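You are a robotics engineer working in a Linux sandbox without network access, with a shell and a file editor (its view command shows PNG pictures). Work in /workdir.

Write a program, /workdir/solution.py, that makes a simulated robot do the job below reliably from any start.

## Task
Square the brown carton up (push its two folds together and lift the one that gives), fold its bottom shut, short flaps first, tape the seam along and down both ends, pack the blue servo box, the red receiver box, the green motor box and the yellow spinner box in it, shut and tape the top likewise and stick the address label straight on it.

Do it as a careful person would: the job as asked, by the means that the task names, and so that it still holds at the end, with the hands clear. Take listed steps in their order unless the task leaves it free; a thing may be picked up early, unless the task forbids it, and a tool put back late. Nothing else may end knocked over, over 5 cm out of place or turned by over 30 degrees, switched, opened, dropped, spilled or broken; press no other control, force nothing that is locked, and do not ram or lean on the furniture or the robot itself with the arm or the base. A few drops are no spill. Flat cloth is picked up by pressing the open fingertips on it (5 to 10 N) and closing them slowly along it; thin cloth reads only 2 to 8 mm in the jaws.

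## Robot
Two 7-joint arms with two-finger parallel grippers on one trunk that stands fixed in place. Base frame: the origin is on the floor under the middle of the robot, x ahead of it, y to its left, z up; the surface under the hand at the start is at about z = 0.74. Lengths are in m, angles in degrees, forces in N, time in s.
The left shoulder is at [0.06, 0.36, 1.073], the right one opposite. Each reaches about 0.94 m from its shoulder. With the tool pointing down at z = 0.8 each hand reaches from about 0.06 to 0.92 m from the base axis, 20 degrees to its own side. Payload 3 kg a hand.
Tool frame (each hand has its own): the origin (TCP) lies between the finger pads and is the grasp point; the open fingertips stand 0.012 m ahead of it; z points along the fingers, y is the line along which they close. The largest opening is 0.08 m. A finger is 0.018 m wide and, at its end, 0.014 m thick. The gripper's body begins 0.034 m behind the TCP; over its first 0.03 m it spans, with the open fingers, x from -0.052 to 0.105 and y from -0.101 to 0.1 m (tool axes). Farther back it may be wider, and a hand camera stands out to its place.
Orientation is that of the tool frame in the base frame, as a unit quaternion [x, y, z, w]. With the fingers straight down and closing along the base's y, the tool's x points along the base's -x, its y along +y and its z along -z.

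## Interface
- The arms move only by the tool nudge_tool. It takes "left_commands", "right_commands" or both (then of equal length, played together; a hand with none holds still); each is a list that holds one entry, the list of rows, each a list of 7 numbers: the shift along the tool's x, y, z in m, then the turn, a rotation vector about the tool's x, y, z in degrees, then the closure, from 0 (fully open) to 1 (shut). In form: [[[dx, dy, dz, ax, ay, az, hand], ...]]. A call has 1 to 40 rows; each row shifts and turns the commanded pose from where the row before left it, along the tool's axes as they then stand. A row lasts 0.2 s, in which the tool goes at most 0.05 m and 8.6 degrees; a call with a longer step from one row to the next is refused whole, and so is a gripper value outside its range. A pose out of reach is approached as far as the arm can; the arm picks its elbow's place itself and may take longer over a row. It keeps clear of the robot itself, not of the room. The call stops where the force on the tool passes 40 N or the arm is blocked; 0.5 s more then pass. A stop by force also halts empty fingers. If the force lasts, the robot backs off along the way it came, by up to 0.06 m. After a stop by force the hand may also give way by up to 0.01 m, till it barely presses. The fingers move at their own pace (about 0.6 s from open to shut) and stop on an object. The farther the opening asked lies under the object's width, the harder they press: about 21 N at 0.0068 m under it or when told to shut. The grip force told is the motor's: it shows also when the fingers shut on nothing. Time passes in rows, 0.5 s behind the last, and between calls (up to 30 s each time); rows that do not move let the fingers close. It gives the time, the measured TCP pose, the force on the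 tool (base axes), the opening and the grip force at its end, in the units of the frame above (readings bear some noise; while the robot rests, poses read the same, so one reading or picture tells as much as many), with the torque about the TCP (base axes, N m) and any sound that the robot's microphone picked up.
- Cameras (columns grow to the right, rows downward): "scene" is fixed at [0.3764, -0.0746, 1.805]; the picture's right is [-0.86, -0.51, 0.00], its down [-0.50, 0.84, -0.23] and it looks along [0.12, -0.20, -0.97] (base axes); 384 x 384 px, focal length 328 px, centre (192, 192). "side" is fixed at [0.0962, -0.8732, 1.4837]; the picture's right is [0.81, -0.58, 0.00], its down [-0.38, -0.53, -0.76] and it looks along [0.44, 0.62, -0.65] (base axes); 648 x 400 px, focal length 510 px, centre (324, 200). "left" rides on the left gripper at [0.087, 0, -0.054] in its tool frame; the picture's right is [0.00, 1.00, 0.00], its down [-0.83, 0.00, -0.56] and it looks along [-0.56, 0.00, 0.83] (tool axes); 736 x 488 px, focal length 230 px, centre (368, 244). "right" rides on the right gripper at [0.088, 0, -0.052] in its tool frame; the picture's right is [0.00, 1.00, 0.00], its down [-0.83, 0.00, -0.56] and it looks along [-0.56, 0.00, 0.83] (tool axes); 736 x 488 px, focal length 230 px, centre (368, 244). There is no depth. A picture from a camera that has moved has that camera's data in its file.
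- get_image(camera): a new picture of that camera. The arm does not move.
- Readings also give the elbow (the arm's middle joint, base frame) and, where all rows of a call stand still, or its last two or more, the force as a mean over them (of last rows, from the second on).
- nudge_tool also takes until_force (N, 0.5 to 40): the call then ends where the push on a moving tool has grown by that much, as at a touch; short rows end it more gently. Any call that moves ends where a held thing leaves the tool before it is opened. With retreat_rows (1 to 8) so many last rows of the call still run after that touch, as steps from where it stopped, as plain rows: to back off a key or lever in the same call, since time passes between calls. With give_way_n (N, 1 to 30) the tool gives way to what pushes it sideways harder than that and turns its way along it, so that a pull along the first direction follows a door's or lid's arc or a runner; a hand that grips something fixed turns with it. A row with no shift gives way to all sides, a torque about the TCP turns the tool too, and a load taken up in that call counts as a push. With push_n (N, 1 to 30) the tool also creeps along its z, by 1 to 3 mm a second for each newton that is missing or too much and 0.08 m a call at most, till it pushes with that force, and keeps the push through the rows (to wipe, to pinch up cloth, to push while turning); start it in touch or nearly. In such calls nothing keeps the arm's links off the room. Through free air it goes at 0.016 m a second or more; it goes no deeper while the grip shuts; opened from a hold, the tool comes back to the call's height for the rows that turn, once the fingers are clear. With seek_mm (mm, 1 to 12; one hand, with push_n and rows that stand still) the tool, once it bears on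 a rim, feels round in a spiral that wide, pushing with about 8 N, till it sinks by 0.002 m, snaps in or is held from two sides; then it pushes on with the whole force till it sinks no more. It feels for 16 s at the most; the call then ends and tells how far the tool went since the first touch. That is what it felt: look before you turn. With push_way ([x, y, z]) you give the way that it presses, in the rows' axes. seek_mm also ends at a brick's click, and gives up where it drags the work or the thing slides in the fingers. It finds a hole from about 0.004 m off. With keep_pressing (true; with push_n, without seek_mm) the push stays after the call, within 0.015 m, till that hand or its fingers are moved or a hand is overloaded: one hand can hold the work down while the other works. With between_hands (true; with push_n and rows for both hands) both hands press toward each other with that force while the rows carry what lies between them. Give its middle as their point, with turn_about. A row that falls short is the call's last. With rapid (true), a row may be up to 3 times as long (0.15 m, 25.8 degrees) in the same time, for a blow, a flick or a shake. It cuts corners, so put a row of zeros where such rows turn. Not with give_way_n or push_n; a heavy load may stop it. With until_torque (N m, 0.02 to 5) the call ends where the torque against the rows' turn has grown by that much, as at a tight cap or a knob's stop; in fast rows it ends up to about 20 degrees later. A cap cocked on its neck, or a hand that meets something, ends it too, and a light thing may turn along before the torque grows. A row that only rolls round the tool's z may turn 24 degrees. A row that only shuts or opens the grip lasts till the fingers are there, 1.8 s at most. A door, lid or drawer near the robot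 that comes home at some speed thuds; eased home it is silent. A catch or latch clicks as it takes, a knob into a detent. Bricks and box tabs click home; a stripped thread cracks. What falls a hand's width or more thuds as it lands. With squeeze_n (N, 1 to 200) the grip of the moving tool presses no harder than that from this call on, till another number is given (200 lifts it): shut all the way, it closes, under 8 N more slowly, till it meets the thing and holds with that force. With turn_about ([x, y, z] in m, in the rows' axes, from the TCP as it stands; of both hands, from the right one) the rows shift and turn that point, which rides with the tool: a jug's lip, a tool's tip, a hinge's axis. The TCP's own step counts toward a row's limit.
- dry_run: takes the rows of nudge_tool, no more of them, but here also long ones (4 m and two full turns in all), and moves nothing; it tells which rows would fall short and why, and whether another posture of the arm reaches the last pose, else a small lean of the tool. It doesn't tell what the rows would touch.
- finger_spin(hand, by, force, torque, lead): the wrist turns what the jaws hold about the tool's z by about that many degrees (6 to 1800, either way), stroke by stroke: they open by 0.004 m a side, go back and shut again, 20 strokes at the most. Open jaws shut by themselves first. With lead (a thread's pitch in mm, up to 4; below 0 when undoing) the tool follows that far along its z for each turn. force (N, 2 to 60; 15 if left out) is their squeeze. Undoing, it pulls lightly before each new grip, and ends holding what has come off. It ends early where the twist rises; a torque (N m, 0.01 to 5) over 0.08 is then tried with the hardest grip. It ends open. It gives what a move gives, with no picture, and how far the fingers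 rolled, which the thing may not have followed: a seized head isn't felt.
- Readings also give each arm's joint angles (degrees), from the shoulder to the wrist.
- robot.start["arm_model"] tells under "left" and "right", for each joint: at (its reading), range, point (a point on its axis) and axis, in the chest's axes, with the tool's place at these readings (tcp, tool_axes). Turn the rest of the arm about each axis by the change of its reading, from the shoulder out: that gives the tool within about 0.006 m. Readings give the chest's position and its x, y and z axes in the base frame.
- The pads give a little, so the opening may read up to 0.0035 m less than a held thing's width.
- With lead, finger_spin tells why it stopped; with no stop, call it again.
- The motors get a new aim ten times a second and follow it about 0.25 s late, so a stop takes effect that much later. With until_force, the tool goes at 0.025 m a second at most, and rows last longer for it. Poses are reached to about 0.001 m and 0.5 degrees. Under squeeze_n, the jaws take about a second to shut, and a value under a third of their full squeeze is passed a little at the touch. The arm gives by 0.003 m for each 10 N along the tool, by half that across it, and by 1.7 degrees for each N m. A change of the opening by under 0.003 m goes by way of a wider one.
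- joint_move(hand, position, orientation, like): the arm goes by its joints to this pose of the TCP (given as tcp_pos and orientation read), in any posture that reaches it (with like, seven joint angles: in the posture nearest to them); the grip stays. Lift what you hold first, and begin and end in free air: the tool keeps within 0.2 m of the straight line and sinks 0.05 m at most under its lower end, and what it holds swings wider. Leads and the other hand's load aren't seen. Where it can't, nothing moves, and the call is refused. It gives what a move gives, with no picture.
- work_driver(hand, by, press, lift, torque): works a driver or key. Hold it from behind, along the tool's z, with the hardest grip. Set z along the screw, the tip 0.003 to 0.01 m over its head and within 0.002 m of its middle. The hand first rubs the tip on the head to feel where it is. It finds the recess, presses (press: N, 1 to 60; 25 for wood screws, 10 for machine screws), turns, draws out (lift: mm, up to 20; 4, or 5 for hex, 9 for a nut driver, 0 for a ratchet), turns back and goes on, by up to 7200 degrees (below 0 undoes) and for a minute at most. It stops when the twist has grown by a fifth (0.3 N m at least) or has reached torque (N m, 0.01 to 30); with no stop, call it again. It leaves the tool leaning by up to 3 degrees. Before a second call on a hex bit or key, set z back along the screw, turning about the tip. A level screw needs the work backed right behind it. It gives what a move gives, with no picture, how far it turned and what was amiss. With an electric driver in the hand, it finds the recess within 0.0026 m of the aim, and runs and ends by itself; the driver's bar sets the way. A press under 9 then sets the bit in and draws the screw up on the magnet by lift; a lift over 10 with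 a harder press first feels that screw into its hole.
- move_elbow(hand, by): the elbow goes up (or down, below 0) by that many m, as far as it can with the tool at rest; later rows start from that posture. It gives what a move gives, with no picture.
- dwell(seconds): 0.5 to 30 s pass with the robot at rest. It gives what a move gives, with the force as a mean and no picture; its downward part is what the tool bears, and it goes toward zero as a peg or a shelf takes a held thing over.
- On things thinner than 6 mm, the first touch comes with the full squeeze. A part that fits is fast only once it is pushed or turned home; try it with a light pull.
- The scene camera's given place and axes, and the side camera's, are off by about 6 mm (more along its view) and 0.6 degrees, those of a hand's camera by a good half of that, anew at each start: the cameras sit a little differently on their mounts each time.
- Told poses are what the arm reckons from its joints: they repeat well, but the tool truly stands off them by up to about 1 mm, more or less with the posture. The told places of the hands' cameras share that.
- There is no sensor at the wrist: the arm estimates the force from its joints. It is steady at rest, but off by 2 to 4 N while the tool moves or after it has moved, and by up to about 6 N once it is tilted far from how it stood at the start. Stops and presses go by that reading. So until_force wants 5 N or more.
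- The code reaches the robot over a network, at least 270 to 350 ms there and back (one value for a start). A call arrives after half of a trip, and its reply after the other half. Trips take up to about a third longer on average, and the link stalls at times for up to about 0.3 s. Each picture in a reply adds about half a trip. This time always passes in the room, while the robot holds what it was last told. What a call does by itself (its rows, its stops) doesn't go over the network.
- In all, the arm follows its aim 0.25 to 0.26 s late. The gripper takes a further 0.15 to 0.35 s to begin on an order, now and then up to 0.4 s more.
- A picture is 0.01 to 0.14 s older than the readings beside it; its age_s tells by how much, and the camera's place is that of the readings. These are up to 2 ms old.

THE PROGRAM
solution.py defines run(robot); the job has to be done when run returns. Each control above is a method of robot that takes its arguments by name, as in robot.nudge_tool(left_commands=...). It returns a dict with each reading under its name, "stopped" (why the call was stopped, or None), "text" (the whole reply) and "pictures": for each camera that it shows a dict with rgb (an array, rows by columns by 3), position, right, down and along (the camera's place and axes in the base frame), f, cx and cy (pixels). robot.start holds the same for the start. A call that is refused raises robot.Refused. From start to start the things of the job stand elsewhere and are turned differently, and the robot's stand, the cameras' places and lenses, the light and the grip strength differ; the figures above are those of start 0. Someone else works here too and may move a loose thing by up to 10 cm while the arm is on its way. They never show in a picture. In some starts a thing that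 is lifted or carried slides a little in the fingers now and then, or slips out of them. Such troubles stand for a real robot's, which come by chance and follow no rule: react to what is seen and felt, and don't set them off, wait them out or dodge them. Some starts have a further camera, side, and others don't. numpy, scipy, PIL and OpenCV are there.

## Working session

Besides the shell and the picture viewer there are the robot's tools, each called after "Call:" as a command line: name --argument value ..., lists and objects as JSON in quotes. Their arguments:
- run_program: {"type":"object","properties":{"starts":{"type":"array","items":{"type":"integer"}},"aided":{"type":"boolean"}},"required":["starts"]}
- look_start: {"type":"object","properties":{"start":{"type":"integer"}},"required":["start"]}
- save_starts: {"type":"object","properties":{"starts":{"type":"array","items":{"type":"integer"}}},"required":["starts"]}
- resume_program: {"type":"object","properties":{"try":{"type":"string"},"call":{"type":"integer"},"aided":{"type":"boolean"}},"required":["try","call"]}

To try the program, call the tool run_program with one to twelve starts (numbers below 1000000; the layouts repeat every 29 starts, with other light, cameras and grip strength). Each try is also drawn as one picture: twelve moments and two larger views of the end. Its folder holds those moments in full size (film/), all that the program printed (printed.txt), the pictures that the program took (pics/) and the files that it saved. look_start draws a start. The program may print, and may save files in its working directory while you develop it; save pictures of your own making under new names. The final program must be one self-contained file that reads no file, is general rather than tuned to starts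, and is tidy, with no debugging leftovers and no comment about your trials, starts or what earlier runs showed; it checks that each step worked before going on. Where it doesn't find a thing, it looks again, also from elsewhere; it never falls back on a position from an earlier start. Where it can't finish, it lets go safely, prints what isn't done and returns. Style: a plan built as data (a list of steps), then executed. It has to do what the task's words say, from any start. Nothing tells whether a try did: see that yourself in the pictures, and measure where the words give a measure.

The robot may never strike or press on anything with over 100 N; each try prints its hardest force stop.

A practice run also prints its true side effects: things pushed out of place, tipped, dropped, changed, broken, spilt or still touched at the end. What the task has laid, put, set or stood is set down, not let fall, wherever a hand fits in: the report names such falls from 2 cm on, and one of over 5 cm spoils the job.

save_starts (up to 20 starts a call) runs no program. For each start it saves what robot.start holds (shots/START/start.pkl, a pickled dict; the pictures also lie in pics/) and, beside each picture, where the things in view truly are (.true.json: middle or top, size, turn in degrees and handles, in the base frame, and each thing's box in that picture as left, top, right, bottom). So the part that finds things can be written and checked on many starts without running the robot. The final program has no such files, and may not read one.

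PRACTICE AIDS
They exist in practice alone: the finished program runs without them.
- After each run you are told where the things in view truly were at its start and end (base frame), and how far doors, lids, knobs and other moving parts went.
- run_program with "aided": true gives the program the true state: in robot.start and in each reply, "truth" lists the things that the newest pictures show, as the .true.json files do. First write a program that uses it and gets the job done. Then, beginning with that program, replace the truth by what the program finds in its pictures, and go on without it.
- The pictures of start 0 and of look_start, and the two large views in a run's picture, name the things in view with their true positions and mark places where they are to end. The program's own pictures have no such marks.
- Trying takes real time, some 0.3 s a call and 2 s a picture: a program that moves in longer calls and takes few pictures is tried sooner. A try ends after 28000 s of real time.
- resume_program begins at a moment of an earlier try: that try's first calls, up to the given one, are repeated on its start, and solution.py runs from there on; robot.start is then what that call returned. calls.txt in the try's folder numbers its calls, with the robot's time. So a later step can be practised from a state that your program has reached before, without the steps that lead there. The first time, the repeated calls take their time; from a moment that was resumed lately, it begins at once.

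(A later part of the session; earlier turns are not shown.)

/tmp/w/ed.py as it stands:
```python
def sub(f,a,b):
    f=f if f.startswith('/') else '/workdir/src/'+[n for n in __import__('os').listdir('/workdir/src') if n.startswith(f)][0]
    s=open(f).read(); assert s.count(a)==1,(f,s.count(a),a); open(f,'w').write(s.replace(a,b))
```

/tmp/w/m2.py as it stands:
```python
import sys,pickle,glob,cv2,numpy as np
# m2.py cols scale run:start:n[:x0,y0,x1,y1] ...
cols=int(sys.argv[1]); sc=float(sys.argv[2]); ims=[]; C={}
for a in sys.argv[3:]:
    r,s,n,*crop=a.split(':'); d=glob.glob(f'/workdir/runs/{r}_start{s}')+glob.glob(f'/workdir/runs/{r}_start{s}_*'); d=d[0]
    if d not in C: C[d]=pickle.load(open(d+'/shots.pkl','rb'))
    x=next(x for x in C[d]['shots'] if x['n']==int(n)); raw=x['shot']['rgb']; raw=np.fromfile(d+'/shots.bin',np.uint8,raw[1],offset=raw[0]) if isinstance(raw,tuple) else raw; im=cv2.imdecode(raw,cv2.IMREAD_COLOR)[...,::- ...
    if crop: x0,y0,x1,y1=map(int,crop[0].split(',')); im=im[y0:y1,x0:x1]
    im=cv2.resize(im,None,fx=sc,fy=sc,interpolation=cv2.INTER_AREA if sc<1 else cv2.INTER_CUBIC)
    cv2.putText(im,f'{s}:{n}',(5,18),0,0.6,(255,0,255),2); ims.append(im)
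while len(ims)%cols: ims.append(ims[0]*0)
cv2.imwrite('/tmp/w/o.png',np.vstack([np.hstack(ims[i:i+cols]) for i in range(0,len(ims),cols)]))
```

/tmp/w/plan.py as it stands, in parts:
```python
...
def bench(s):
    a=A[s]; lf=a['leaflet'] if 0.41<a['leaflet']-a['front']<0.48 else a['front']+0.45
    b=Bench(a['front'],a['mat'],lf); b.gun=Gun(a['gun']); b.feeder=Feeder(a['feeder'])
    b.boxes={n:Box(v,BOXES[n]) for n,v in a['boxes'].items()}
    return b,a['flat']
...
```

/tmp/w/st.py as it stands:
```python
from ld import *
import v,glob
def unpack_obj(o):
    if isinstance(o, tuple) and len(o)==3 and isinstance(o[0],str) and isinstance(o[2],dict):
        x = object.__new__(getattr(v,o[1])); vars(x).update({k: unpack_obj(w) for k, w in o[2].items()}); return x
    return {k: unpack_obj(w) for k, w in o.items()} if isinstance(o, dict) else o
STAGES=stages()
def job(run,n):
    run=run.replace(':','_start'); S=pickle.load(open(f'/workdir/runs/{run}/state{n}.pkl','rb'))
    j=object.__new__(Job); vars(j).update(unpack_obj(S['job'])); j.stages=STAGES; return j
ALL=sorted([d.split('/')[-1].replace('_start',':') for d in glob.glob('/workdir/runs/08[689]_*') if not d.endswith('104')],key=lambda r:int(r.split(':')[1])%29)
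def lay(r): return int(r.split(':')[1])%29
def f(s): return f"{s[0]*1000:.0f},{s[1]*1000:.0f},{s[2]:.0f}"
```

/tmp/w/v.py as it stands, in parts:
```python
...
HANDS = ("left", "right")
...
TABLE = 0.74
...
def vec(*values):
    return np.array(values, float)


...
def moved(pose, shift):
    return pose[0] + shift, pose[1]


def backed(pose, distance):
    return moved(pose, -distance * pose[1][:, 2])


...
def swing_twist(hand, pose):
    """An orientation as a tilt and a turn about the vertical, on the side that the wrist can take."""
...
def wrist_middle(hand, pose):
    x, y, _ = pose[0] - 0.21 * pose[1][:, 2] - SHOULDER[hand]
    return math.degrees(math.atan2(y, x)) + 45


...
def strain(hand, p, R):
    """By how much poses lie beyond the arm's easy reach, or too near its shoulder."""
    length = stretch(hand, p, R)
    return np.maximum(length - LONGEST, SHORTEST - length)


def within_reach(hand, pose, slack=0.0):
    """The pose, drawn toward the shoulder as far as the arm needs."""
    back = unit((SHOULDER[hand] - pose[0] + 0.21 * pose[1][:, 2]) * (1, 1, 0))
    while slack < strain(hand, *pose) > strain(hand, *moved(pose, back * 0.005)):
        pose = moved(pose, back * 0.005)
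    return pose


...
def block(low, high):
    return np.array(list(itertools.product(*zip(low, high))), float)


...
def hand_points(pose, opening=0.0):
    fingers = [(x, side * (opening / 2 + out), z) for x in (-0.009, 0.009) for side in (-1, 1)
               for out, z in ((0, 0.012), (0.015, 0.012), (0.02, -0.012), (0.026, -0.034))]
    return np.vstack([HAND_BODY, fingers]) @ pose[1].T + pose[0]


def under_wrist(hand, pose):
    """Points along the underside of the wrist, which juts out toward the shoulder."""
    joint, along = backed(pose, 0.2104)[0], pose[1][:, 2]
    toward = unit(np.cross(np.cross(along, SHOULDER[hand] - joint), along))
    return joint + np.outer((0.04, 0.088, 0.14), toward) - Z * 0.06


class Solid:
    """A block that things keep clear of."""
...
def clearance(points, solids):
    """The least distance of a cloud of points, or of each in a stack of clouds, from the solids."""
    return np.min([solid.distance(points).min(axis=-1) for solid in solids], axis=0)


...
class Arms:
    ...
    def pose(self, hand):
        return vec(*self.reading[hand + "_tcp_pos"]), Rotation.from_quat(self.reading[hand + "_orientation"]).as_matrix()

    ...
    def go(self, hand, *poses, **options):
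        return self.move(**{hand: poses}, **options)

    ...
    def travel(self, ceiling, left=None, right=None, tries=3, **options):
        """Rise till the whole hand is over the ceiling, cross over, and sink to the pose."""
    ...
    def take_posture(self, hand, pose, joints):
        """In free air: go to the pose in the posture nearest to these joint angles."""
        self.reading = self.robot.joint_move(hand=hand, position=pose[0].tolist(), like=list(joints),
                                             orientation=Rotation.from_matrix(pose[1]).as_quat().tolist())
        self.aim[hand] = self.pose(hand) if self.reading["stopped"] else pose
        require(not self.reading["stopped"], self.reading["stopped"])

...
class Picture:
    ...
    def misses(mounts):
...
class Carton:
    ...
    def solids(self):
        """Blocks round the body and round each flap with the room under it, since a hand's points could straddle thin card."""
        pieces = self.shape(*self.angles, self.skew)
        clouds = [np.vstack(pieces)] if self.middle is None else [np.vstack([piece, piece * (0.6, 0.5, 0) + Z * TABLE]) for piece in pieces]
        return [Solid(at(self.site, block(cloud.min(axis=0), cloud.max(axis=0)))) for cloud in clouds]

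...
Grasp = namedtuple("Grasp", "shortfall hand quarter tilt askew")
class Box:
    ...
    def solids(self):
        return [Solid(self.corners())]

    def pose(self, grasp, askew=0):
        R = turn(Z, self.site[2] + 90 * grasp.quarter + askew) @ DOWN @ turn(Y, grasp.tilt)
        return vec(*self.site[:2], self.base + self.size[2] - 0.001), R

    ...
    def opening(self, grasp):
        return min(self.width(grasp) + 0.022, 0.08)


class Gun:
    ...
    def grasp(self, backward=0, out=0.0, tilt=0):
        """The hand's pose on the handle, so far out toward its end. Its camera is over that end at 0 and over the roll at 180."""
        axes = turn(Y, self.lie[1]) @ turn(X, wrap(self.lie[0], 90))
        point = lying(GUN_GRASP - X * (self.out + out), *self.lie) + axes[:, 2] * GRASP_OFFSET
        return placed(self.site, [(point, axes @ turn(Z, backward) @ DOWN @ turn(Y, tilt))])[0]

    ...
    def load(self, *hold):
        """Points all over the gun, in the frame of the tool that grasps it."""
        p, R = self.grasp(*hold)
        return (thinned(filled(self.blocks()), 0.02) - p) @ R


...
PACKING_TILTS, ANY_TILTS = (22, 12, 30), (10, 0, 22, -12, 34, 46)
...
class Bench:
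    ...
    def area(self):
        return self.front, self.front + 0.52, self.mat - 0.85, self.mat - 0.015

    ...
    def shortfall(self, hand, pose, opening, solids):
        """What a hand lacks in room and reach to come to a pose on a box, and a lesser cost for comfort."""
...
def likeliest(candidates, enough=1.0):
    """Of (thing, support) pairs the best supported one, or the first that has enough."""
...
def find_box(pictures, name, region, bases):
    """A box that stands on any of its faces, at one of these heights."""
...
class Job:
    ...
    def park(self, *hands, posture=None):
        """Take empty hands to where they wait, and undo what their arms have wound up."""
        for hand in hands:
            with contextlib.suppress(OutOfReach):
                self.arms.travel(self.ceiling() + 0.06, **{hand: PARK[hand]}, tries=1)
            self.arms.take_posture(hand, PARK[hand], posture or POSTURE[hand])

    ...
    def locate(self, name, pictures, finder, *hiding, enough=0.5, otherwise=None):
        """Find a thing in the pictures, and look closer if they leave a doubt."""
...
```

```bash
cd /tmp/w; ./c 095 170 1 0 40 250 | grep -A12 "^\[57\]"; cat > t170.py <<'E'
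from st import *
def parts(b,hand,pose,opening,solids):
    cloths = Solid(block((0, b.mat + 0.015, TABLE), (1.2, 0.6, TABLE + 0.095)))
    way = pose, backed(pose, 0.03), backed(pose, 0.075), moved(backed(pose, 0.075), Z * 0.05)
    points = np.vstack([hand_points(station, opening) for station in way] + [under_wrist(hand, pose)])
    return f"room {1000*min(clearance(points, solids), points[:, 2].min() - TABLE):.0f} cloth {1000*clearance(points,[cloths]):.0f} strain {1000*strain(hand,*pose):.0f} twist {swing_twist(hand,pose)[1]-wrist_middle(hand,pose):.0f}"
def show(j,name,k=10,extra=[]):
    b=j.bench; box=b.boxes[name]; solids=b.solids(name)+j.carton.solids()+extra; R=[]
    for c in itertools.product(HANDS,range(4),ANY_TILTS,(0,-12,12)):
        g=Grasp(0,*c); s,cost=b.shortfall(g.hand,box.pose(g,g.askew),box.opening(g),solids)
        R.append((s+cost,s,c,parts(b,g.hand,box.pose(g,g.askew),box.opening(g),solids)))
    for r in sorted(R)[:k]: print(f"{r[0]*1000:.1f} {r[1]*1000:.1f}",*r[2:])
if __name__=='__main__':
    j=job('095:170',1); print(f(j.bench.boxes['yellow'].site),j.bench.misses); j.bench.misses=[]; j.bench.boxes['blue'].site=vec(.637,-.016,90); show(j,'yellow',14)
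    j=job('095:167',17); j.bench.misses=[];print(f(j.bench.boxes['yellow'].site)); j.bench.boxes['yellow'].site=vec(.842,-.015,90); show(j,'yellow',14)
E
python3 t170.py; python3 m2.py 3 0.62 095:170:27 095:170:58 095:170:60
```

```text
[57] nudge pick:1522 t144 |L 799,55,827 F-0,-1,-2 w77.1 |R 450,-620,1100 F-1,1,-0 w80.1
   FIT yellow 823,5 306.3 q0.56 d 0,-0 -0.8
[59] nudge home_in:1513 t146 |L 813,24,796 F0,-1,-1 w77.1
   FIT yellow 822,5 304.2 q0.70 d -0,-0 -2.1
[61] nudge home_in:1513 t148 |L 822,4,775 F0,0,-2 w77.1
[62] nudge pick:1525 t150 |L 822,4,775 F-1,-1,-2 w57.0 ## yel[821,5,758 y122 t0] 
[63] nudge pick:1529 t152 |L 811,31,808 F0,0,-2 w56.7 ## yel[810,32,791 y122 t0] 
[64] nudge bring:1535 t156 |L 767,-16,820 F0,-1,-4 w56.7 ## yel[767,-15,803 y99 t0] 
[65] nudge set_down:1541 t157 |L 767,-16,800 F-0,-0,-2 w56.7 ## yel[767,-15,783 y99 t0] 
[66] nudge set_down:1542 t159 |L 768,-16,775 F-2,-2,1 w56.7 ## yel[767,-15,758 y99 t0] 
[67] nudge set_down:1544 t161 |L 768,-16,773 F-1,-3,-2 w68.7 ## yel[768,-15,758 y99 t0] 
[68] nudge set_down:1546 t162 |L 768,-17,833 F0,-1,-3 w68.7
   FIT yellow 767,-16 -81.8 q0.82 d -0,1 8.2
822,4,124 []
5.7 3.3 ('left', 0, 22, 0) room 21 cloth -6 strain 13 twist 101
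7.5 4.5 ('left', 0, 34, -12) room 20 cloth -13 strain 5 twist 86
8.8 5.5 ('left', 0, 34, 0) room 20 cloth -16 strain -6 twist 99
9.1 5.6 ('left', 0, 22, 12) room 21 cloth -16 strain 8 twist 114
10.6 6.8 ('left', 0, 34, 12) room 20 cloth -19 strain -13 twist 113
11.2 7.4 ('left', 0, 46, -12) room 20 cloth -21 strain -6 twist 84
12.8 10.7 ('left', 0, 22, -12) room 21 cloth -4 strain 21 twist 88
14.0 9.5 ('left', 0, 46, 0) room 20 cloth -27 strain -18 twist 97
14.0 9.5 ('left', 0, 46, 12) room 20 cloth -27 strain -24 twist 112
21.3 18.1 ('right', 1, 46, -12) room -9 cloth -13 strain -22 twist 130
22.4 18.9 ('right', 1, 34, -12) room -8 cloth -16 strain -13 twist 131
23.5 19.7 ('right', 1, 22, -12) room -8 cloth -19 strain 8 twist 131
27.8 24.6 ('right', 1, 46, 0) room -12 cloth -0 strain -22 twist 145
28.0 24.9 ('left', 2, -12, 12) room 21 cloth -14 strain 32 twist -65
752,-39,-90
11.5 9.2 ('right', 1, 34, 12) room -4 cloth 5 strain -2 twist 121
15.6 13.0 ('right', 1, 46, 12) room -8 cloth 7 strain -12 twist 121
17.3 15.1 ('right', 1, 22, 12) room -3 cloth 4 strain 19 twist 122
17.6 14.8 ('right', 1, 34, 0) room -10 cloth 2 strain 2 twist 108
21.2 18.1 ('right', 1, 46, 0) room -13 cloth 2 strain -9 twist 106
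23.0 20.7 ('right', 1, 22, 0) room -5 cloth 2 strain 23 twist 109
28.3 24.8 ('right', 1, 34, -12) room -17 cloth -7 strain 11 twist 94
28.7 25.5 ('left', 0, 46, 12) room 20 cloth -15 strain 32 twist 74
30.5 29.0 ('left', 0, 34, 12) room 20 cloth 3 strain 41 twist 76
37.1 32.8 ('right', 1, 46, -12) room -25 cloth -8 strain -1 twist 92
37.6 34.7 ('right', 1, 22, -12) room -11 cloth -4 strain 29 twist 96
37.9 36.3 ('right', 3, -12, 12) room 1 cloth 2 strain 44 twist -57
41.2 37.5 ('left', 1, 34, -12) room -17 cloth -7 strain 10 twist 151
41.3 39.6 ('right', 3, -12, 0) room -0 cloth 2 strain 47 twist -70
```

View /tmp/w/o.png

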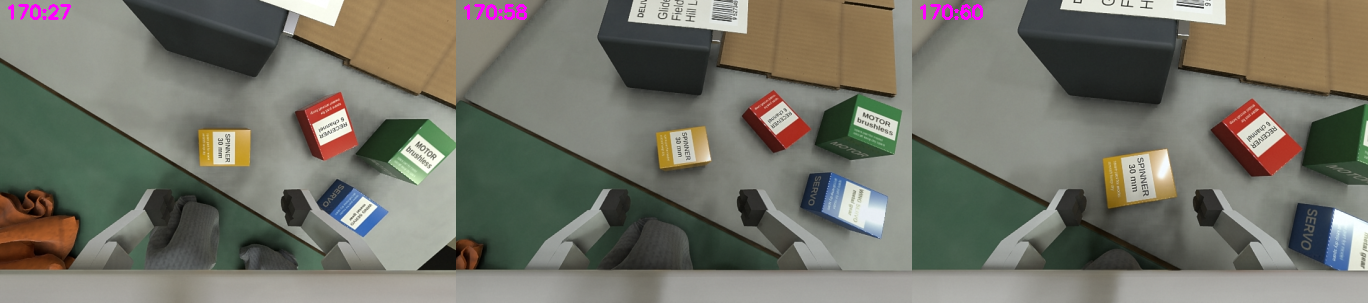

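```bash
cd /tmp/w; grep -E "^\[(26|28|30|57|59|61|63|64)\]" /workdir/runs/095_start170/log.txt | cut -c1-120; python3 - <<'E'
import pickle,glob
S=pickle.load(open(glob.glob('/workdir/shots/*/start.pkl')[0],'rb'))
for h in ('left','right'): print([j['range'] for j in S['arm_model'][h]['joints']] if 'joints' in S['arm_model'][h] else S['arm_model'][h])
E
grep -l "joint 7 at its end\|joint [0-9, ]*7 at its end" /workdir/runs/0[89]*/log.txt | head -20; cat k1.py | head -20; cat /workdir/runs/095_start170/printed.txt
```

```text
[26] nudge pick:1522 t66 |L 805,26,844 F2,1,-3 w77.1 q44,64,-35,65,58,48,118 |R 449,-621,1099 F-1,0,-0 w69.9 q-14,-16,-1
[28] nudge home_in:1513 t68 |L 816,13,803 F0,1,-2 w77.1 q46,76,-46,55,71,53,119
[30] nudge home_in:1513 t70 |L 818,9,788 F-1,-1,-3 w77.1 q50,86,-63,51,90,60,118 <left hand out of reach, approached as 
[57] nudge pick:1522 t144 |L 799,55,827 F-0,-1,-2 w77.1 q8,56,16,80,57,25,80 |R 450,-620,1100 F-1,1,-0 w80.1 q-28,-15,-5
[59] nudge home_in:1513 t146 |L 813,24,796 F0,-1,-1 w77.1 q12,64,14,69,54,26,85
[61] nudge home_in:1513 t148 |L 822,4,775 F0,0,-2 w77.1 q15,71,13,59,51,29,88
[63] nudge pick:1529 t152 |L 811,31,808 F0,0,-2 w56.7 q11,62,15,71,53,28,84 ## yel[810,32,791 y122 t0] 
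[64] nudge bring:1535 t156 |L 767,-16,820 F0,-1,-4 w56.7 q12,62,16,68,45,44,76 ## yel[767,-15,803 y99 t0] 
{'at': [36.92, -1.67, 12.74, 120.53, 0.42, 61.12, 49.46], 'range': [[-164.0, 164.0], [-99.0, 99.0], [-164.0, 164.0], [6.0, 174.0], [-164.0, 164.0], [-33.0, 179.0], [-209.0, 119.0]], 'point': [[0.06, 0.36, 0.0], [0.06, 0.36, 0.0], [0.0526, 0.3655, 0.3159], [0.106, 0.3027, 0.3182], [0.3501, 0.0166, 0.2049], [0.3501, 0.0166, 0.2049], [0.4073, -0.0503, 0.0978]], 'axis': [[0.0, 0.0, -1.0], [0.6006, 0.7995, 0.0], [0.0233, -0.0175, -0.9996], [0.7621, 0.6474, 0.0064], [-0.5692, 0.6652, 0.4833], [0.7598, 0.6501, 0.0], [0.0001, -0.0002, 1.0]], 'slides': [False, False, False, False, False, False, False], 'tcp': [0.4072, -0.0503, -0.0022], 'tool_axes': [[-1.0, -0.0002, 0.0001], [-0.0002, 1.0, 0.0002], [-0.0001, 0.0002, -1.0]]}
{'at': [-31.57, -22.14, 1.96, 156.21, 1.02, 45.89, -30.47], 'range': [[-164.0, 164.0], [-99.0, 99.0], [-164.0, 164.0], [6.0, 174.0], [-164.0, 164.0], [-33.0, 179.0], [-209.0, 119.0]], 'point': [[0.06, -0.36, 0.0], [0.06, -0.36, 0.0], [-0.0415, -0.2976, 0.2927], [0.0251, -0.3352, 0.3238], [0.3131, -0.5029, 0.1159], [0.3131, -0.5029, 0.1159], [0.389, -0.5476, 0.009]], 'axis': [[0.0, 0.0, 1.0], [0.5236, 0.852, 0.0], [-0.3211, 0.1973, 0.9263], [0.4962, 0.8681, -0.0129], [0.6192, -0.3643, -0.6956], [0.507, 0.8619, -0.0001], [0.0005, -0.0004, -1.0]], 'slides': [False, False, False, False, False, False, False], 'tcp': [0.389, -0.5476, -0.091], 'tool_axes': [[-1.0, -0.0001, -0.0005], [-0.0001, 1.0, -0.0004], [0.0005, -0.0004, -1.0]]}
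/workdir/runs/095_start170/log.txt
import pickle,sys,glob,numpy as np
for r in sys.argv[1:]:
  for d in sorted(glob.glob(f"/workdir/runs/{r.replace(':','_start')}*")):
    D=pickle.load(open(d+'/shots.pkl','rb')); seen=[]; out=[]
    for s in D['shots']:
        for t in s['truth'] or []:
            if 'sock' in t['name'] or 'cloth' in t['name']:
                c=np.array(t['centre'])
                near=[k for k in seen if k[0]==t['name'] and np.linalg.norm(k[1]-c)<0.004]
                if not near:
                    old=[k for k in seen if k[0]==t['name'] and np.linalg.norm(k[1]-c)<0.09]
                    if old or len(sys.argv)==2: out.append(f"[{s['n']} {s['who']}] {t['name']} {np.round(c*1000)}")
                    seen.append((t['name'],c))
    print(d[-12:],*out,sep='\n   ')
While trying to make room: left hand out of reach, approached as far as the arm can: row 1 (row 1: joint 7 at its end (1 is at the shoulder); short by 0.014 m and 0.0 degrees)
The carton is packed, taped and labelled.
```

```bash
cd /tmp/w; python3 - <<'E'
from ed import sub
sub('p1', '''            if tries == 1:
                raise
            self.travel(ceiling, left, right, tries - 1, **options)
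''', '''            if tries == 1:
                raise
            for hand in ways:
                self.bend_elbow(hand)
            self.travel(ceiling, left, right, tries - 1, **options)

    def bend_elbow(self, hand):
        """An arm that has been stretched past straight gets back only by its joints."""
        joints = vec(*self.reading[hand + "_joint angles"])
        if joints[3] < 25:
            joints[[1, 3]] += vec(-0.6, 1) * (65 - joints[3])
            self.take_posture(hand, within_reach(hand, moved(self.aim[hand], Z * 0.08), -0.005), joints.tolist())
''')
sub('p6', '''        self.sought = name
        self.bench.misses.append((hand, box.pose(grasp, grasp.askew)))
''', '''        self.sought = name
        if strain(hand, *box.pose(grasp, grasp.askew)) > -0.02:  # At full stretch the wrist needs all its range.
            self.park(hand)
        self.bench.misses.append((hand, box.pose(grasp, grasp.askew)))
''')
sub('p6', '''        arms.go(hand, moved(backed(pose, 0.04), Z * 0.005), pace=0.02)
''', '''        with contextlib.suppress(OutOfReach):
            arms.go(hand, moved(backed(pose, 0.04), Z * 0.005), pace=0.02)
''')
sub('p6', '''            bases, region = TABLE + vec(0, 0.02, 0.04, 0.075, 0.115), np.add(bench.area(), (-0.02, 0, 0, 0.05))
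            box = self.locate(f"{name} box", pictures, lambda seen: find_box(seen, name, region, bases), bench.gun, enough=1.1)
''', '''            box = self.locate(f"{name} box", pictures, lambda seen: find_stray_box(seen, name, bench), bench.gun, enough=1.1)
''')
sub('p5', '''def find_label(''', '''def find_stray_box(pictures, name, bench):
    """A box that may lie on something. The mat's rim is searched apart, since its colour could outdo the box's."""
    near, far, right, left = bench.area()
    places = [((near - 0.02, far, right, left), TABLE + vec(0, 0.02, 0.04, 0.075, 0.115)), ((near, far, left, left + 0.05), [TABLE + 0.003])]
    return likeliest((find_box(pictures, name, *place) for place in places), 0.6)


def find_label(''')
E
./c 095 156 4 52 3 150 | grep -v "SLIDE\|FIT"; ./c 095 158 3 30 3 150 | grep -v "FIT"
```

```text
[473] nudge home_in:1513 t1221 |R 650,-779,777 F2,-2,1 w55.6
[474] nudge grip_gun:1857 t1224 |R 649,-779,777 F2,-2,0 w21.8 ## gun[674,-748,769 y25 t0] 
[476] nudge carry_gun:1881 t1230 |R 703,-545,930 F0,-0,-3 w21.8 ## gre[548,-343,789 y0 t4] gun[741,-544,917 y-28 t45] yel[543,-283,789 y98 t0] 
[477] nudge carry_gun:1881 t1235 |R 756,-308,1057 F-0,2,-1 w21.8 ## gun[765,-300,1018 y-177 t90] 
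[480] nudge tape:1966 t1238 |R 773,-306,947 F-1,1,-2 w21.8 ## gun[775,-298,907 y-178 t90] 
[482] nudge tape:1967 t1243 |R 762,-307,965 F1,1,-2 w21.8 <heard: rip> ## blu[541,-284,757 y-176 t0] C[544,-238,792 y4 t90] gre[547,-343,789 y0 t4] re
[483] get_i tape:1967 ## gun[765,-299,924 y-177 t90] 
[484] nudge tape:1967 t1250 |R 757,-308,992 F7,1,-1 w22.0 <heard: rip, rip> ## gre[547,-344,789 y0 t4] gun[761,-300,952 y-177 t90] 
[486] nudge tape:1968 t1257 |R 696,-312,1031 F-1,1,1 w21.8 <heard: rip> ## gun[710,-303,993 y-175 t90] 
[487] get_i tape:1968 ## gun[710,-303,993 y-176 t90] 
[488] nudge tape:1968 t1260 |R 684,-312,1032 F1,2,9 w21.8 ## gun[699,-303,995 y-175 t90] 
[490] nudge tape:1968 t1262 |R 651,-313,1035 F1,2,6 w21.8 <heard: rip> ## gun[669,-304,998 y-18 t90] 
[491] get_i tape:1968 ## gun[668,-305,998 y-3 t90] 
[492] nudge tape:1968 t1265 |R 605,-316,1036 F2,2,9 w21.8 <heard: rip> ## gun[625,-307,1002 y1 t90] 
[493] nudge tape:1969 t1268 |L 482,-232,924 F3,-0,-1 w24.1
[494] nudge tape:1971 t1271 |L 545,-245,869 F4,0,0 w0.0 ## gun[625,-307,1001 y1 t90] 
[495] nudge tape:1972 t1272 |L 545,-245,859 F1,2,10 w0.0
[497] nudge tape:1973 t1275 |R 558,-322,1037 F1,2,7 w21.8 <heard: rip, rip> ## gun[579,-313,1003 y-8 t89] 
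[499] nudge tape:1973 t1278 |R 505,-323,1038 F1,2,5 w21.8 <heard: rip> ## gun[528,-314,1004 y-3 t89] 
[501] nudge tape:1973 t1282 |R 385,-327,1028 F-2,0,6 w21.8 <heard: rip, rip> ## gun[417,-317,1004 y2 t90] 
[503] nudge tape:1973 t1288 |R 317,-328,986 F-4,0,0 w21.8 ## blu[542,-284,757 y-176 t0] gun[354,-316,974 y7 t92] yel[542,-283,789 y98 t0] 
[504] nudge tape:1973 t1293 |R 275,-330,932 F-8,0,0 w21.8 ## blu[544,-284,757 y-175 t0] C[546,-238,792 y4 t90] gre[551,-344,789 y1 t3] red[550,-348,75
[505] nudge tape:1973 t1294 |R 275,-330,920 F-6,1,-0 w21.8 ## C[546,-238,792 y5 t90] gre[551,-343,787 y1 t0] red[550,-348,755 y5 t0] gun[315,-318,924 
[506] nudge tape:1973 t1296 |R 276,-330,893 F-8,1,-0 w21.8 ## blu[545,-284,757 y-175 t0] gre[552,-343,787 y1 t0] red[551,-348,755 y5 t0] gun[316,-318,
[507] nudge tape:1973 t1303 |R 303,-330,961 F0,1,-3 w21.8 ## red[551,-348,756 y5 t0] gun[337,-318,942 y8 t92] 
[509] nudge tape:1973 t1305 |R 314,-330,1069 F-1,2,-2 w21.8 ## red[551,-348,755 y5 t0] gun[346,-320,1045 y5 t91] 
[510] nudge tape:1974 t1309 |L 537,-96,1009 F2,1,-0 w0.0 ## blu[543,-282,758 y-174 t0] C[544,-236,792 y5 t90] gre[551,-341,787 y2 t0] red[550,-346,755
[511] nudge carry_gun:1881 t1314 |R 482,-555,889 F-0,0,-2 w21.8 <heard: snap> ## gun[521,-544,886 y-11 t46] 
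[512] nudge carry_gun:1881 t1319 |R 650,-779,806 F0,-1,-3 w21.8 ## gun[675,-748,798 y25 t0] 
[513] nudge lay_gun:1889 t1321 |R 650,-779,777 F1,-0,0 w21.8 ## gun[676,-749,769 y25 t0] 
[514] nudge leave_gun:1868 t1323 |R 650,-779,776 F2,-1,0 w55.9 ## gun[675,-748,769 y25 t0] 
[515] nudge leave_gun:1870 t1326 |R 650,-779,927 F0,-0,0 w55.9
[516] nudge see_carton:1487 t1332 |L 504,-201,980 F3,-0,-0 w80.0 |R 593,-422,979 F1,-1,1 w80.0
   SEE 549,-311 y5.4 a88,89,88,87 sk-4 q0.63 err 0.8,2.0 y0.4 true 90,90,90,90
[519] nudge is_taped:1981 t1338 |L 427,-305,937 F2,1,-0 w80.0 |R 450,-620,1100 F1,-1,1 w80.0
[521] nudge is_taped:1981 t1346 |L 351,350,1100 F2,-0,-0 w80.0 |R 671,-316,938 F1,-0,1 w80.0
   TAPE [1. 0. 1.]
   TROUBLE Trouble("the tape doesn't cover the seam and both ends")
   peak 12 
==== 99 find the things again after call 522 cpu 117
[523] nudge let_go:2061 t1348 |L 351,350,1100 F2,-1,-0 w80.0 |R 672,-316,938 F1,-1,1 w80.0

[416] nudge tape:1969 t1033 |L 471,-225,924 F-0,-1,-0 w24.0 ## gun[608,-308,1001 y6 t90] 
[417] nudge tape:1971 t1036 |L 533,-242,868 F2,1,1 w0.0
[418] nudge tape:1972 t1037 |L 534,-242,860 F-0,0,14 w0.0 ## gun[608,-308,1001 y5 t90] 
   SLIDE red 0.2,3.6 3.2 q0.89
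[420] nudge tape:1973 t1040 |R 542,-319,1037 F-5,-2,0 w21.9 <heard: rip, rip> ## gun[564,-314,1003 y-17 t88] 
   SLIDE red -0.4,1.7 2.0 q0.88
[422] nudge tape:1973 t1043 |R 490,-318,1037 F-2,-2,-1 w21.9 <heard: rip> ## gun[513,-312,1004 y-7 t89] 
[423] get_i tape:1973 ## gun[513,-311,1004 y-7 t89] 
   SLIDE red -0.5,-1.6 -0.2 q0.74
[424] nudge tape:1973 t1048 |R 368,-315,1027 F-6,-1,-11 w21.9 <heard: rip, rip> ## gun[400,-308,1003 y1 t90] 
[425] get_i tape:1973 ## gun[400,-308,1004 y1 t90] 
   SLIDE red 0.3,-8.7 -5.1 q0.73
[426] nudge tape:1973 t1053 |R 300,-308,986 F-6,-2,-12 w21.9 ## blu[530,-276,759 y-90 t4] gun[337,-297,976 y7 t94] 
[427] nudge tape:1973 t1058 |R 258,-308,933 F-10,-4,-11 w21.9 ## gun[296,-297,936 y6 t92] 
[428] nudge tape:1973 t1060 |R 259,-308,920 F-10,-4,-10 w21.9 ## red[530,-343,755 y0 t0] gun[297,-297,923 y6 t92] yel[531,-272,791 y91 t4] 
[429] nudge tape:1973 t1062 |R 260,-307,893 F-13,-3,-11 w21.9 ## C[535,-231,792 y0 t90] gun[297,-296,896 y6 t92] 
[430] nudge tape:1973 t1068 |R 286,-308,961 F-8,-2,-14 w21.9 ## blu[530,-276,759 y-89 t4] gun[320,-297,942 y9 t95] 
   SLIDE red -2.6,-0.6 1.2 q0.52
[432] nudge tape:1973 t1071 |R 296,-308,1069 F-6,-3,-13 w21.9 <heard: snap> ## gun[328,-297,1047 y11 t95] 
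[433] nudge tape:1974 t1074 |L 534,-92,1008 F2,-1,-1 w0.0 ## blu[530,-273,759 y-89 t4] C[533,-228,792 y1 t90] gre[532,-341,787 y91 t0] red[530,-341,75
[434] nudge carry_gun:1881 t1080 |R 436,-490,909 F-4,-0,-9 w21.9 ## gun[475,-480,906 y-12 t48] 
[435] nudge carry_gun:1881 t1085 |R 576,-670,805 F0,2,-4 w21.9 ## gun[602,-641,797 y23 t0] 
[436] nudge lay_gun:1889 t1087 |R 577,-670,777 F-1,1,2 w21.9 ## gun[602,-641,769 y23 t0] 
[437] nudge leave_gun:1868 t1088 |R 576,-670,776 F0,-0,-0 w55.9 ## gun[602,-642,769 y23 t0] 
[438] nudge leave_gun:1870 t1091 |R 577,-670,925 F-0,1,-3 w55.9
[439] nudge see_carton:1487 t1097 |L 490,-198,980 F2,0,1 w79.9 |R 577,-420,979 F-0,2,-3 w79.9
   SEE 533,-306 y0.4 a83,83,86,85 sk-3 q0.64 err 1.7,-1.1 y-0.6 true 90,90,90,90
[442] nudge is_taped:1981 t1104 |L 412,-291,938 F1,2,1 w79.9 |R 450,-621,1100 F-1,2,-1 w79.9
[444] nudge is_taped:1981 t1112 |L 350,350,1101 F1,-1,0 w79.9 |R 654,-321,937 F-3,-0,-4 w79.9
   TAPE [1. 0. 1.]
   TROUBLE Trouble("the tape doesn't cover the seam and both ends")
   peak 17 
==== 99 find the things again after call 445 cpu 56
[446] nudge let_go:2061 t1114 |L 350,350,1101 F0,-1,0 w79.9 |R 654,-322,937 F-3,0,-4 w79.9
```

```bash
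cd /tmp/w; grep -n "is_taped" /workdir/runs/095_start156/log.txt /workdir/runs/095_start158/log.txt | cut -c1-110; python3 m2.py 3 0.62 095:156:508 095:156:520 095:156:517 095:158:431 095:158:443 095:158:440; for d in /workdir/runs/09[15]_start* /workdir/runs/08[89]_start*; do echo "${d: -12} $(grep -E 'snap' $d/log.txt | sed -E 's/^\[([0-9]+)\] nudge ([a-z_]+):[0-9]+ t[0-9]+ \|R ([-0-9,]+) F([-0-9,]+).*/\2@\3 F\4/' | tr '\n' ' ')"; done
```

```text
/workdir/runs/095_start156/log.txt:303:[317] nudge is_taped:1981 t830 |L 439,-307,1012 F2,1,-1 w80.0 q49,40,22
/workdir/runs/095_start156/log.txt:304:[319] nudge is_taped:1981 t838 |L 349,349,1102 F2,-1,-1 w80.0 q15,-51,-
/workdir/runs/095_start156/log.txt:521:[519] nudge is_taped:1981 t1338 |L 427,-305,937 F2,1,-0 w80.0 q48,44,23
/workdir/runs/095_start156/log.txt:522:[521] nudge is_taped:1981 t1346 |L 351,350,1100 F2,-0,-0 w80.0 q12,-50,
/workdir/runs/095_start156/log.txt:543:[545] nudge is_taped:1981 t1396 |L 427,-306,938 F2,0,0 w80.0 q62,41,4,8
/workdir/runs/095_start156/log.txt:544:[547] nudge is_taped:1981 t1404 |L 350,350,1100 F2,-1,-0 w80.0 q29,-54,
/workdir/runs/095_start156/log.txt:610:[611] nudge is_taped:1981 t1561 |L 431,-308,938 F4,0,0 w79.8 q90,48,-35
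/workdir/runs/095_start156/log.txt:611:[613] nudge is_taped:1981 t1569 |L 352,348,1100 F2,-1,1 w79.8 q61,-72,-
/workdir/runs/095_start158/log.txt:214:[213] nudge is_taped:1981 t537 |L 436,-309,1011 F-0,1,1 w80.0 q40,44,37
/workdir/runs/095_start158/log.txt:215:[215] nudge is_taped:1981 t545 |L 349,349,1100 F0,-1,-0 w80.0 q1,-50,1,
/workdir/runs/095_start158/log.txt:457:[442] nudge is_taped:1981 t1104 |L 412,-291,938 F1,2,1 w79.9 q59,37,6,8
/workdir/runs/095_start158/log.txt:458:[444] nudge is_taped:1981 t1112 |L 350,350,1101 F1,-1,0 w79.9 q27,-54,-
/workdir/runs/095_start158/log.txt:479:[468] nudge is_taped:1981 t1161 |L 411,-288,938 F0,0,0 w79.9 q60,36,5,9
/workdir/runs/095_start158/log.txt:480:[470] nudge is_taped:1981 t1169 |L 351,350,1100 F-0,-1,-0 w79.9 q28,-54
/workdir/runs/095_start158/log.txt:549:[534] nudge is_taped:1981 t1326 |L 413,-290,938 F0,0,0 w80.0 q96,44,-39
/workdir/runs/095_start158/log.txt:550:[536] nudge is_taped:1981 t1334 |L 349,350,1100 F1,-1,-1 w80.0 q63,-74,
091_start119 
091_start129 tape@319,-339,1154 F3,-4,-1 tape@305,-335,1044 F2,-1,-1 
091_start130 tape@308,-337,1155 F-0,3,-1 tape@300,-334,1077 F0,2,-2 
091_start131 tape@313,-333,1153 F-0,1,-4 tape@275,-342,1077 F2,-1,-6 
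091_start132 tape@324,-337,1154 F-0,4,-8 tape@314,-336,1076 F2,4,-8 
091_start137 tape@322,-334,1153 F3,3,-2 tape@296,-318,1077 F3,2,-1 
091_start138 tape@294,-330,1148 F2,3,-5 tape@274,-341,1077 F2,3,-5 
091_start139 tape@320,-335,1153 F0,-1,-9 tape@756,-323,975 F3,-2,-8 tape@303,-321,1077 F-2,-2,-10 
091_start142 tape@290,-335,1152 F-3,2,-3 tape@271,-376,1077 F-1,2,-4 
091_start143 tape@303,-325,1151 F5,-2,0 tape@276,-338,1077 F3,0,2 
095_start150 tape@320,-329,1140 F-2,0,-6 tape@313,-318,1069 F-3,0,-4 
095_start156 tape@327,-340,1142 F-1,2,-2 carry_gun@482,-555,889 F-0,0,-2 tape@315,-339,1066 F-1,1,-2 
095_start158 tape@322,-340,1143 F-5,-5,-12 tape@296,-308,1069 F-6,-3,-13 tape@296,-310,1067 F-5,-3,-14 
095_start159 tape@318,-335,1144 F-0,-2,-8 tape@305,-323,1071 F1,-2,-8 
095_start161 
095_start167 tape@288,-326,1142 F-2,3,-8 
095_start168 tape@318,-337,1144 F-0,-2,-5 
095_start170 tape@317,-335,1145 F-2,2,-3 tape@312,-320,1070 F-2,3,-4 
095_start171 tape@298,-318,1144 F3,1,-5 tape@278,-353,1070 F2,0,-5 
095_start173 tape@320,-335,1144 F5,-6,-6 tape@315,-336,1070 F4,-5,-6 
088_start104 tape@319,-332,1151 F1,-1,-6 tape@301,-320,1075 F1,-1,-6 
/088_start87 tape@321,-318,1153 F-3,-1,-5 tape@300,-308,1077 F-4,-4,-4 
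/088_start88 tape@320,-336,1149 F-2,1,-6 tape@302,-313,1076 F-2,0,-5 
/088_start89 tape@322,-314,1150 F2,-0,-4 tape@301,-310,1076 F1,0,-5 
/088_start92 tape@321,-322,1153 F-1,0,-4 tape@311,-313,1077 F-2,0,-3 
/088_start93 tape@322,-316,1151 F4,5,-3 tape@746,-320,977 F7,6,-4 tape@293,-322,1078 F4,8,-4 
/088_start94 tape@325,-316,1151 F0,-3,-8 tape@315,-321,1075 F0,-2,-10 
/088_start96 tape@322,-313,1149 F-3,2,-5 tape@304,-305,1077 F-2,1,-5 
/088_start97 tape@322,-316,1151 F-0,4,-5 tape@304,-315,1075 F0,4,-5 
/088_start98 tape@394,-319,1110 F-1,6,2 carry_gun@480,-549,930 F2,2,-4 tape@512,-318,1120 F1,6,4 tape@317,-318,1150 F-0,5,-5 tape@319,-318,1150 F0,5,-5 tape@314,-324,1075 F1,6,-6 
089_start100 tape@320,-322,1151 F-2,-1,-5 tape@292,-332,1076 F-2,0,-5 
089_start101 tape@316,-321,1151 F0,-2,-1 
089_start103 tape@318,-319,1150 F-2,1,-7 tape@308,-300,1075 F-2,0,-7 
089_start105 tape@320,-347,1151 F1,0,-7 tape@299,-340,1074 F0,-0,-7 
089_start107 tape@323,-316,1152 F-0,1,-6 tape@262,-304,892 F-4,1,-3 tape@301,-304,1073 F-0,-2,-8 
089_start108 tape@319,-317,1153 F0,1,-2 
089_start110 tape@320,-316,1151 F-0,-2,-5 tape@304,-323,1076 F0,-4,-6 
089_start111 tape@322,-315,1152 F-3,1,-4 tape@304,-317,1077 F-3,1,-4 
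089_start113 tape@293,-336,1150 F2,3,-7 
089_start115 tape@323,-314,1155 F-2,-0,-4 tape@310,-306,1079 F-0,-0,-3 
```

View /tmp/w/o.png

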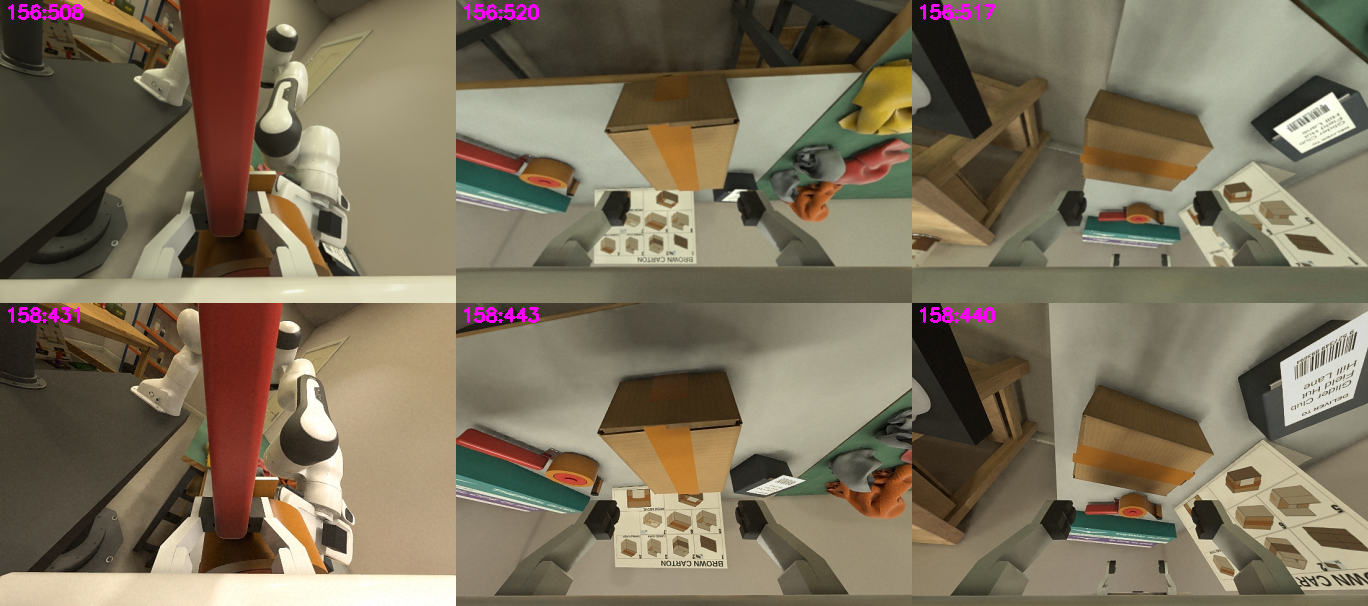

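```bash
cd /tmp/w; python3 m2.py 3 1.7 095:156:520:230,80,490,260 095:158:443:230,80,490,260 095:158:535:230,80,490,260 095:156:612:230,80,490,260 095:156:318:230,80,490,260 095:158:214:230,80,490,260; for s in 150 156 158 159 170 171 173; do echo $s $(grep -E "nudge tape:1973" /workdir/runs/095_start$s/log.txt | sed -E 's/ ##.*//; s/.*\|R ([-0-9]+),[-0-9]+,[-0-9]+ F([-0-9]+),[-0-9]+,([-0-9]+) w[0-9.]+ q[-0-9,]+ ?(<heard: ([a-z, ]+)>)?.*/\2,\3:\5/; s/, //g; s/rip/r/g; s/snap/S|/' | tr '\n' ' '); done
```

```text
150 -2,5:r -2,4:rr -1,5:rr -6,-4:r -10,-3: -7,-2:r -5,-3: -1,-4: -2,-6:S| 0,6:r -1,5:r -3,-0:rr -2,-4: -9,-3:r -8,-3: -8,-2:r -2,-2: -3,-4:S|
156 2,7:r 1,8:rr -1,6:rr -4,-2:r -9,-1: -8,-1:r -9,-2:r 0,-2: -1,-2:S| 1,7:rr 1,5:r -2,6:rr -4,0: -8,0: -6,-0: -8,-0: 0,-3: -1,-2: 0,8:rr -0,5:r -3,6:rr -3,-1:r -7,-1: -7,-0:r -6,-0:r -1,-2: -1,-2:S|
158 -5,-3:r -3,-1:rr -5,-6:rr -10,-12:r -12,-12: -12,-13:r -10,-12:r -6,-12: -5,-12:S| -5,0:rr -2,-1:r -6,-11:rr -6,-12: -10,-11: -10,-10: -13,-11: -8,-14: -6,-13:S| -3,0:r -6,-8:r -9,-7:rr -8,-13: -12,-11:r -12,-12:r -9,-11:r -4,-13: -5,-14:S|
159 1,1:r 2,4:rr 1,3:rr -1,-5: -6,-6:r -4,-5:r -4,-6:r 1,-6: -0,-8:S| 2,4:r 1,1:r -0,-3:rr -1,-6: -5,-5:r -5,-6:r -5,-4:r 1,-6: 1,-8:S|
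170 -2,6:r -1,7:rr -3,-3:rr -6,-1:r -10,-2: -8,-2: -6,-3:r -2,-3: -2,-3:S| -1,7:rr -1,7:r -3,-1:rr -4,-2: -7,-3:r -8,-2: -6,-2:r -2,-2: -2,-4:S|
171 4,5:r 3,3:rr 2,-4:rr 1,-3: -4,-4:r -2,-3: -3,-3:r 3,-5: 3,-5:S| 4,5:rr 3,4:r 2,-4:rr -2,-2:r -3,-5: -3,-3: -1,-5:r 2,-4: 2,-5:S|
173 5,4:r 5,3:rr 1,-2:rr 2,-4: -1,-5:r -2,-4: 0,-5:r 6,-6: 5,-6:S| 5,0:rr 7,2:r 5,-5:rr 4,-4: 0,-4:r 0,-3: -0,-4:r 4,-6: 4,-6:S|
```

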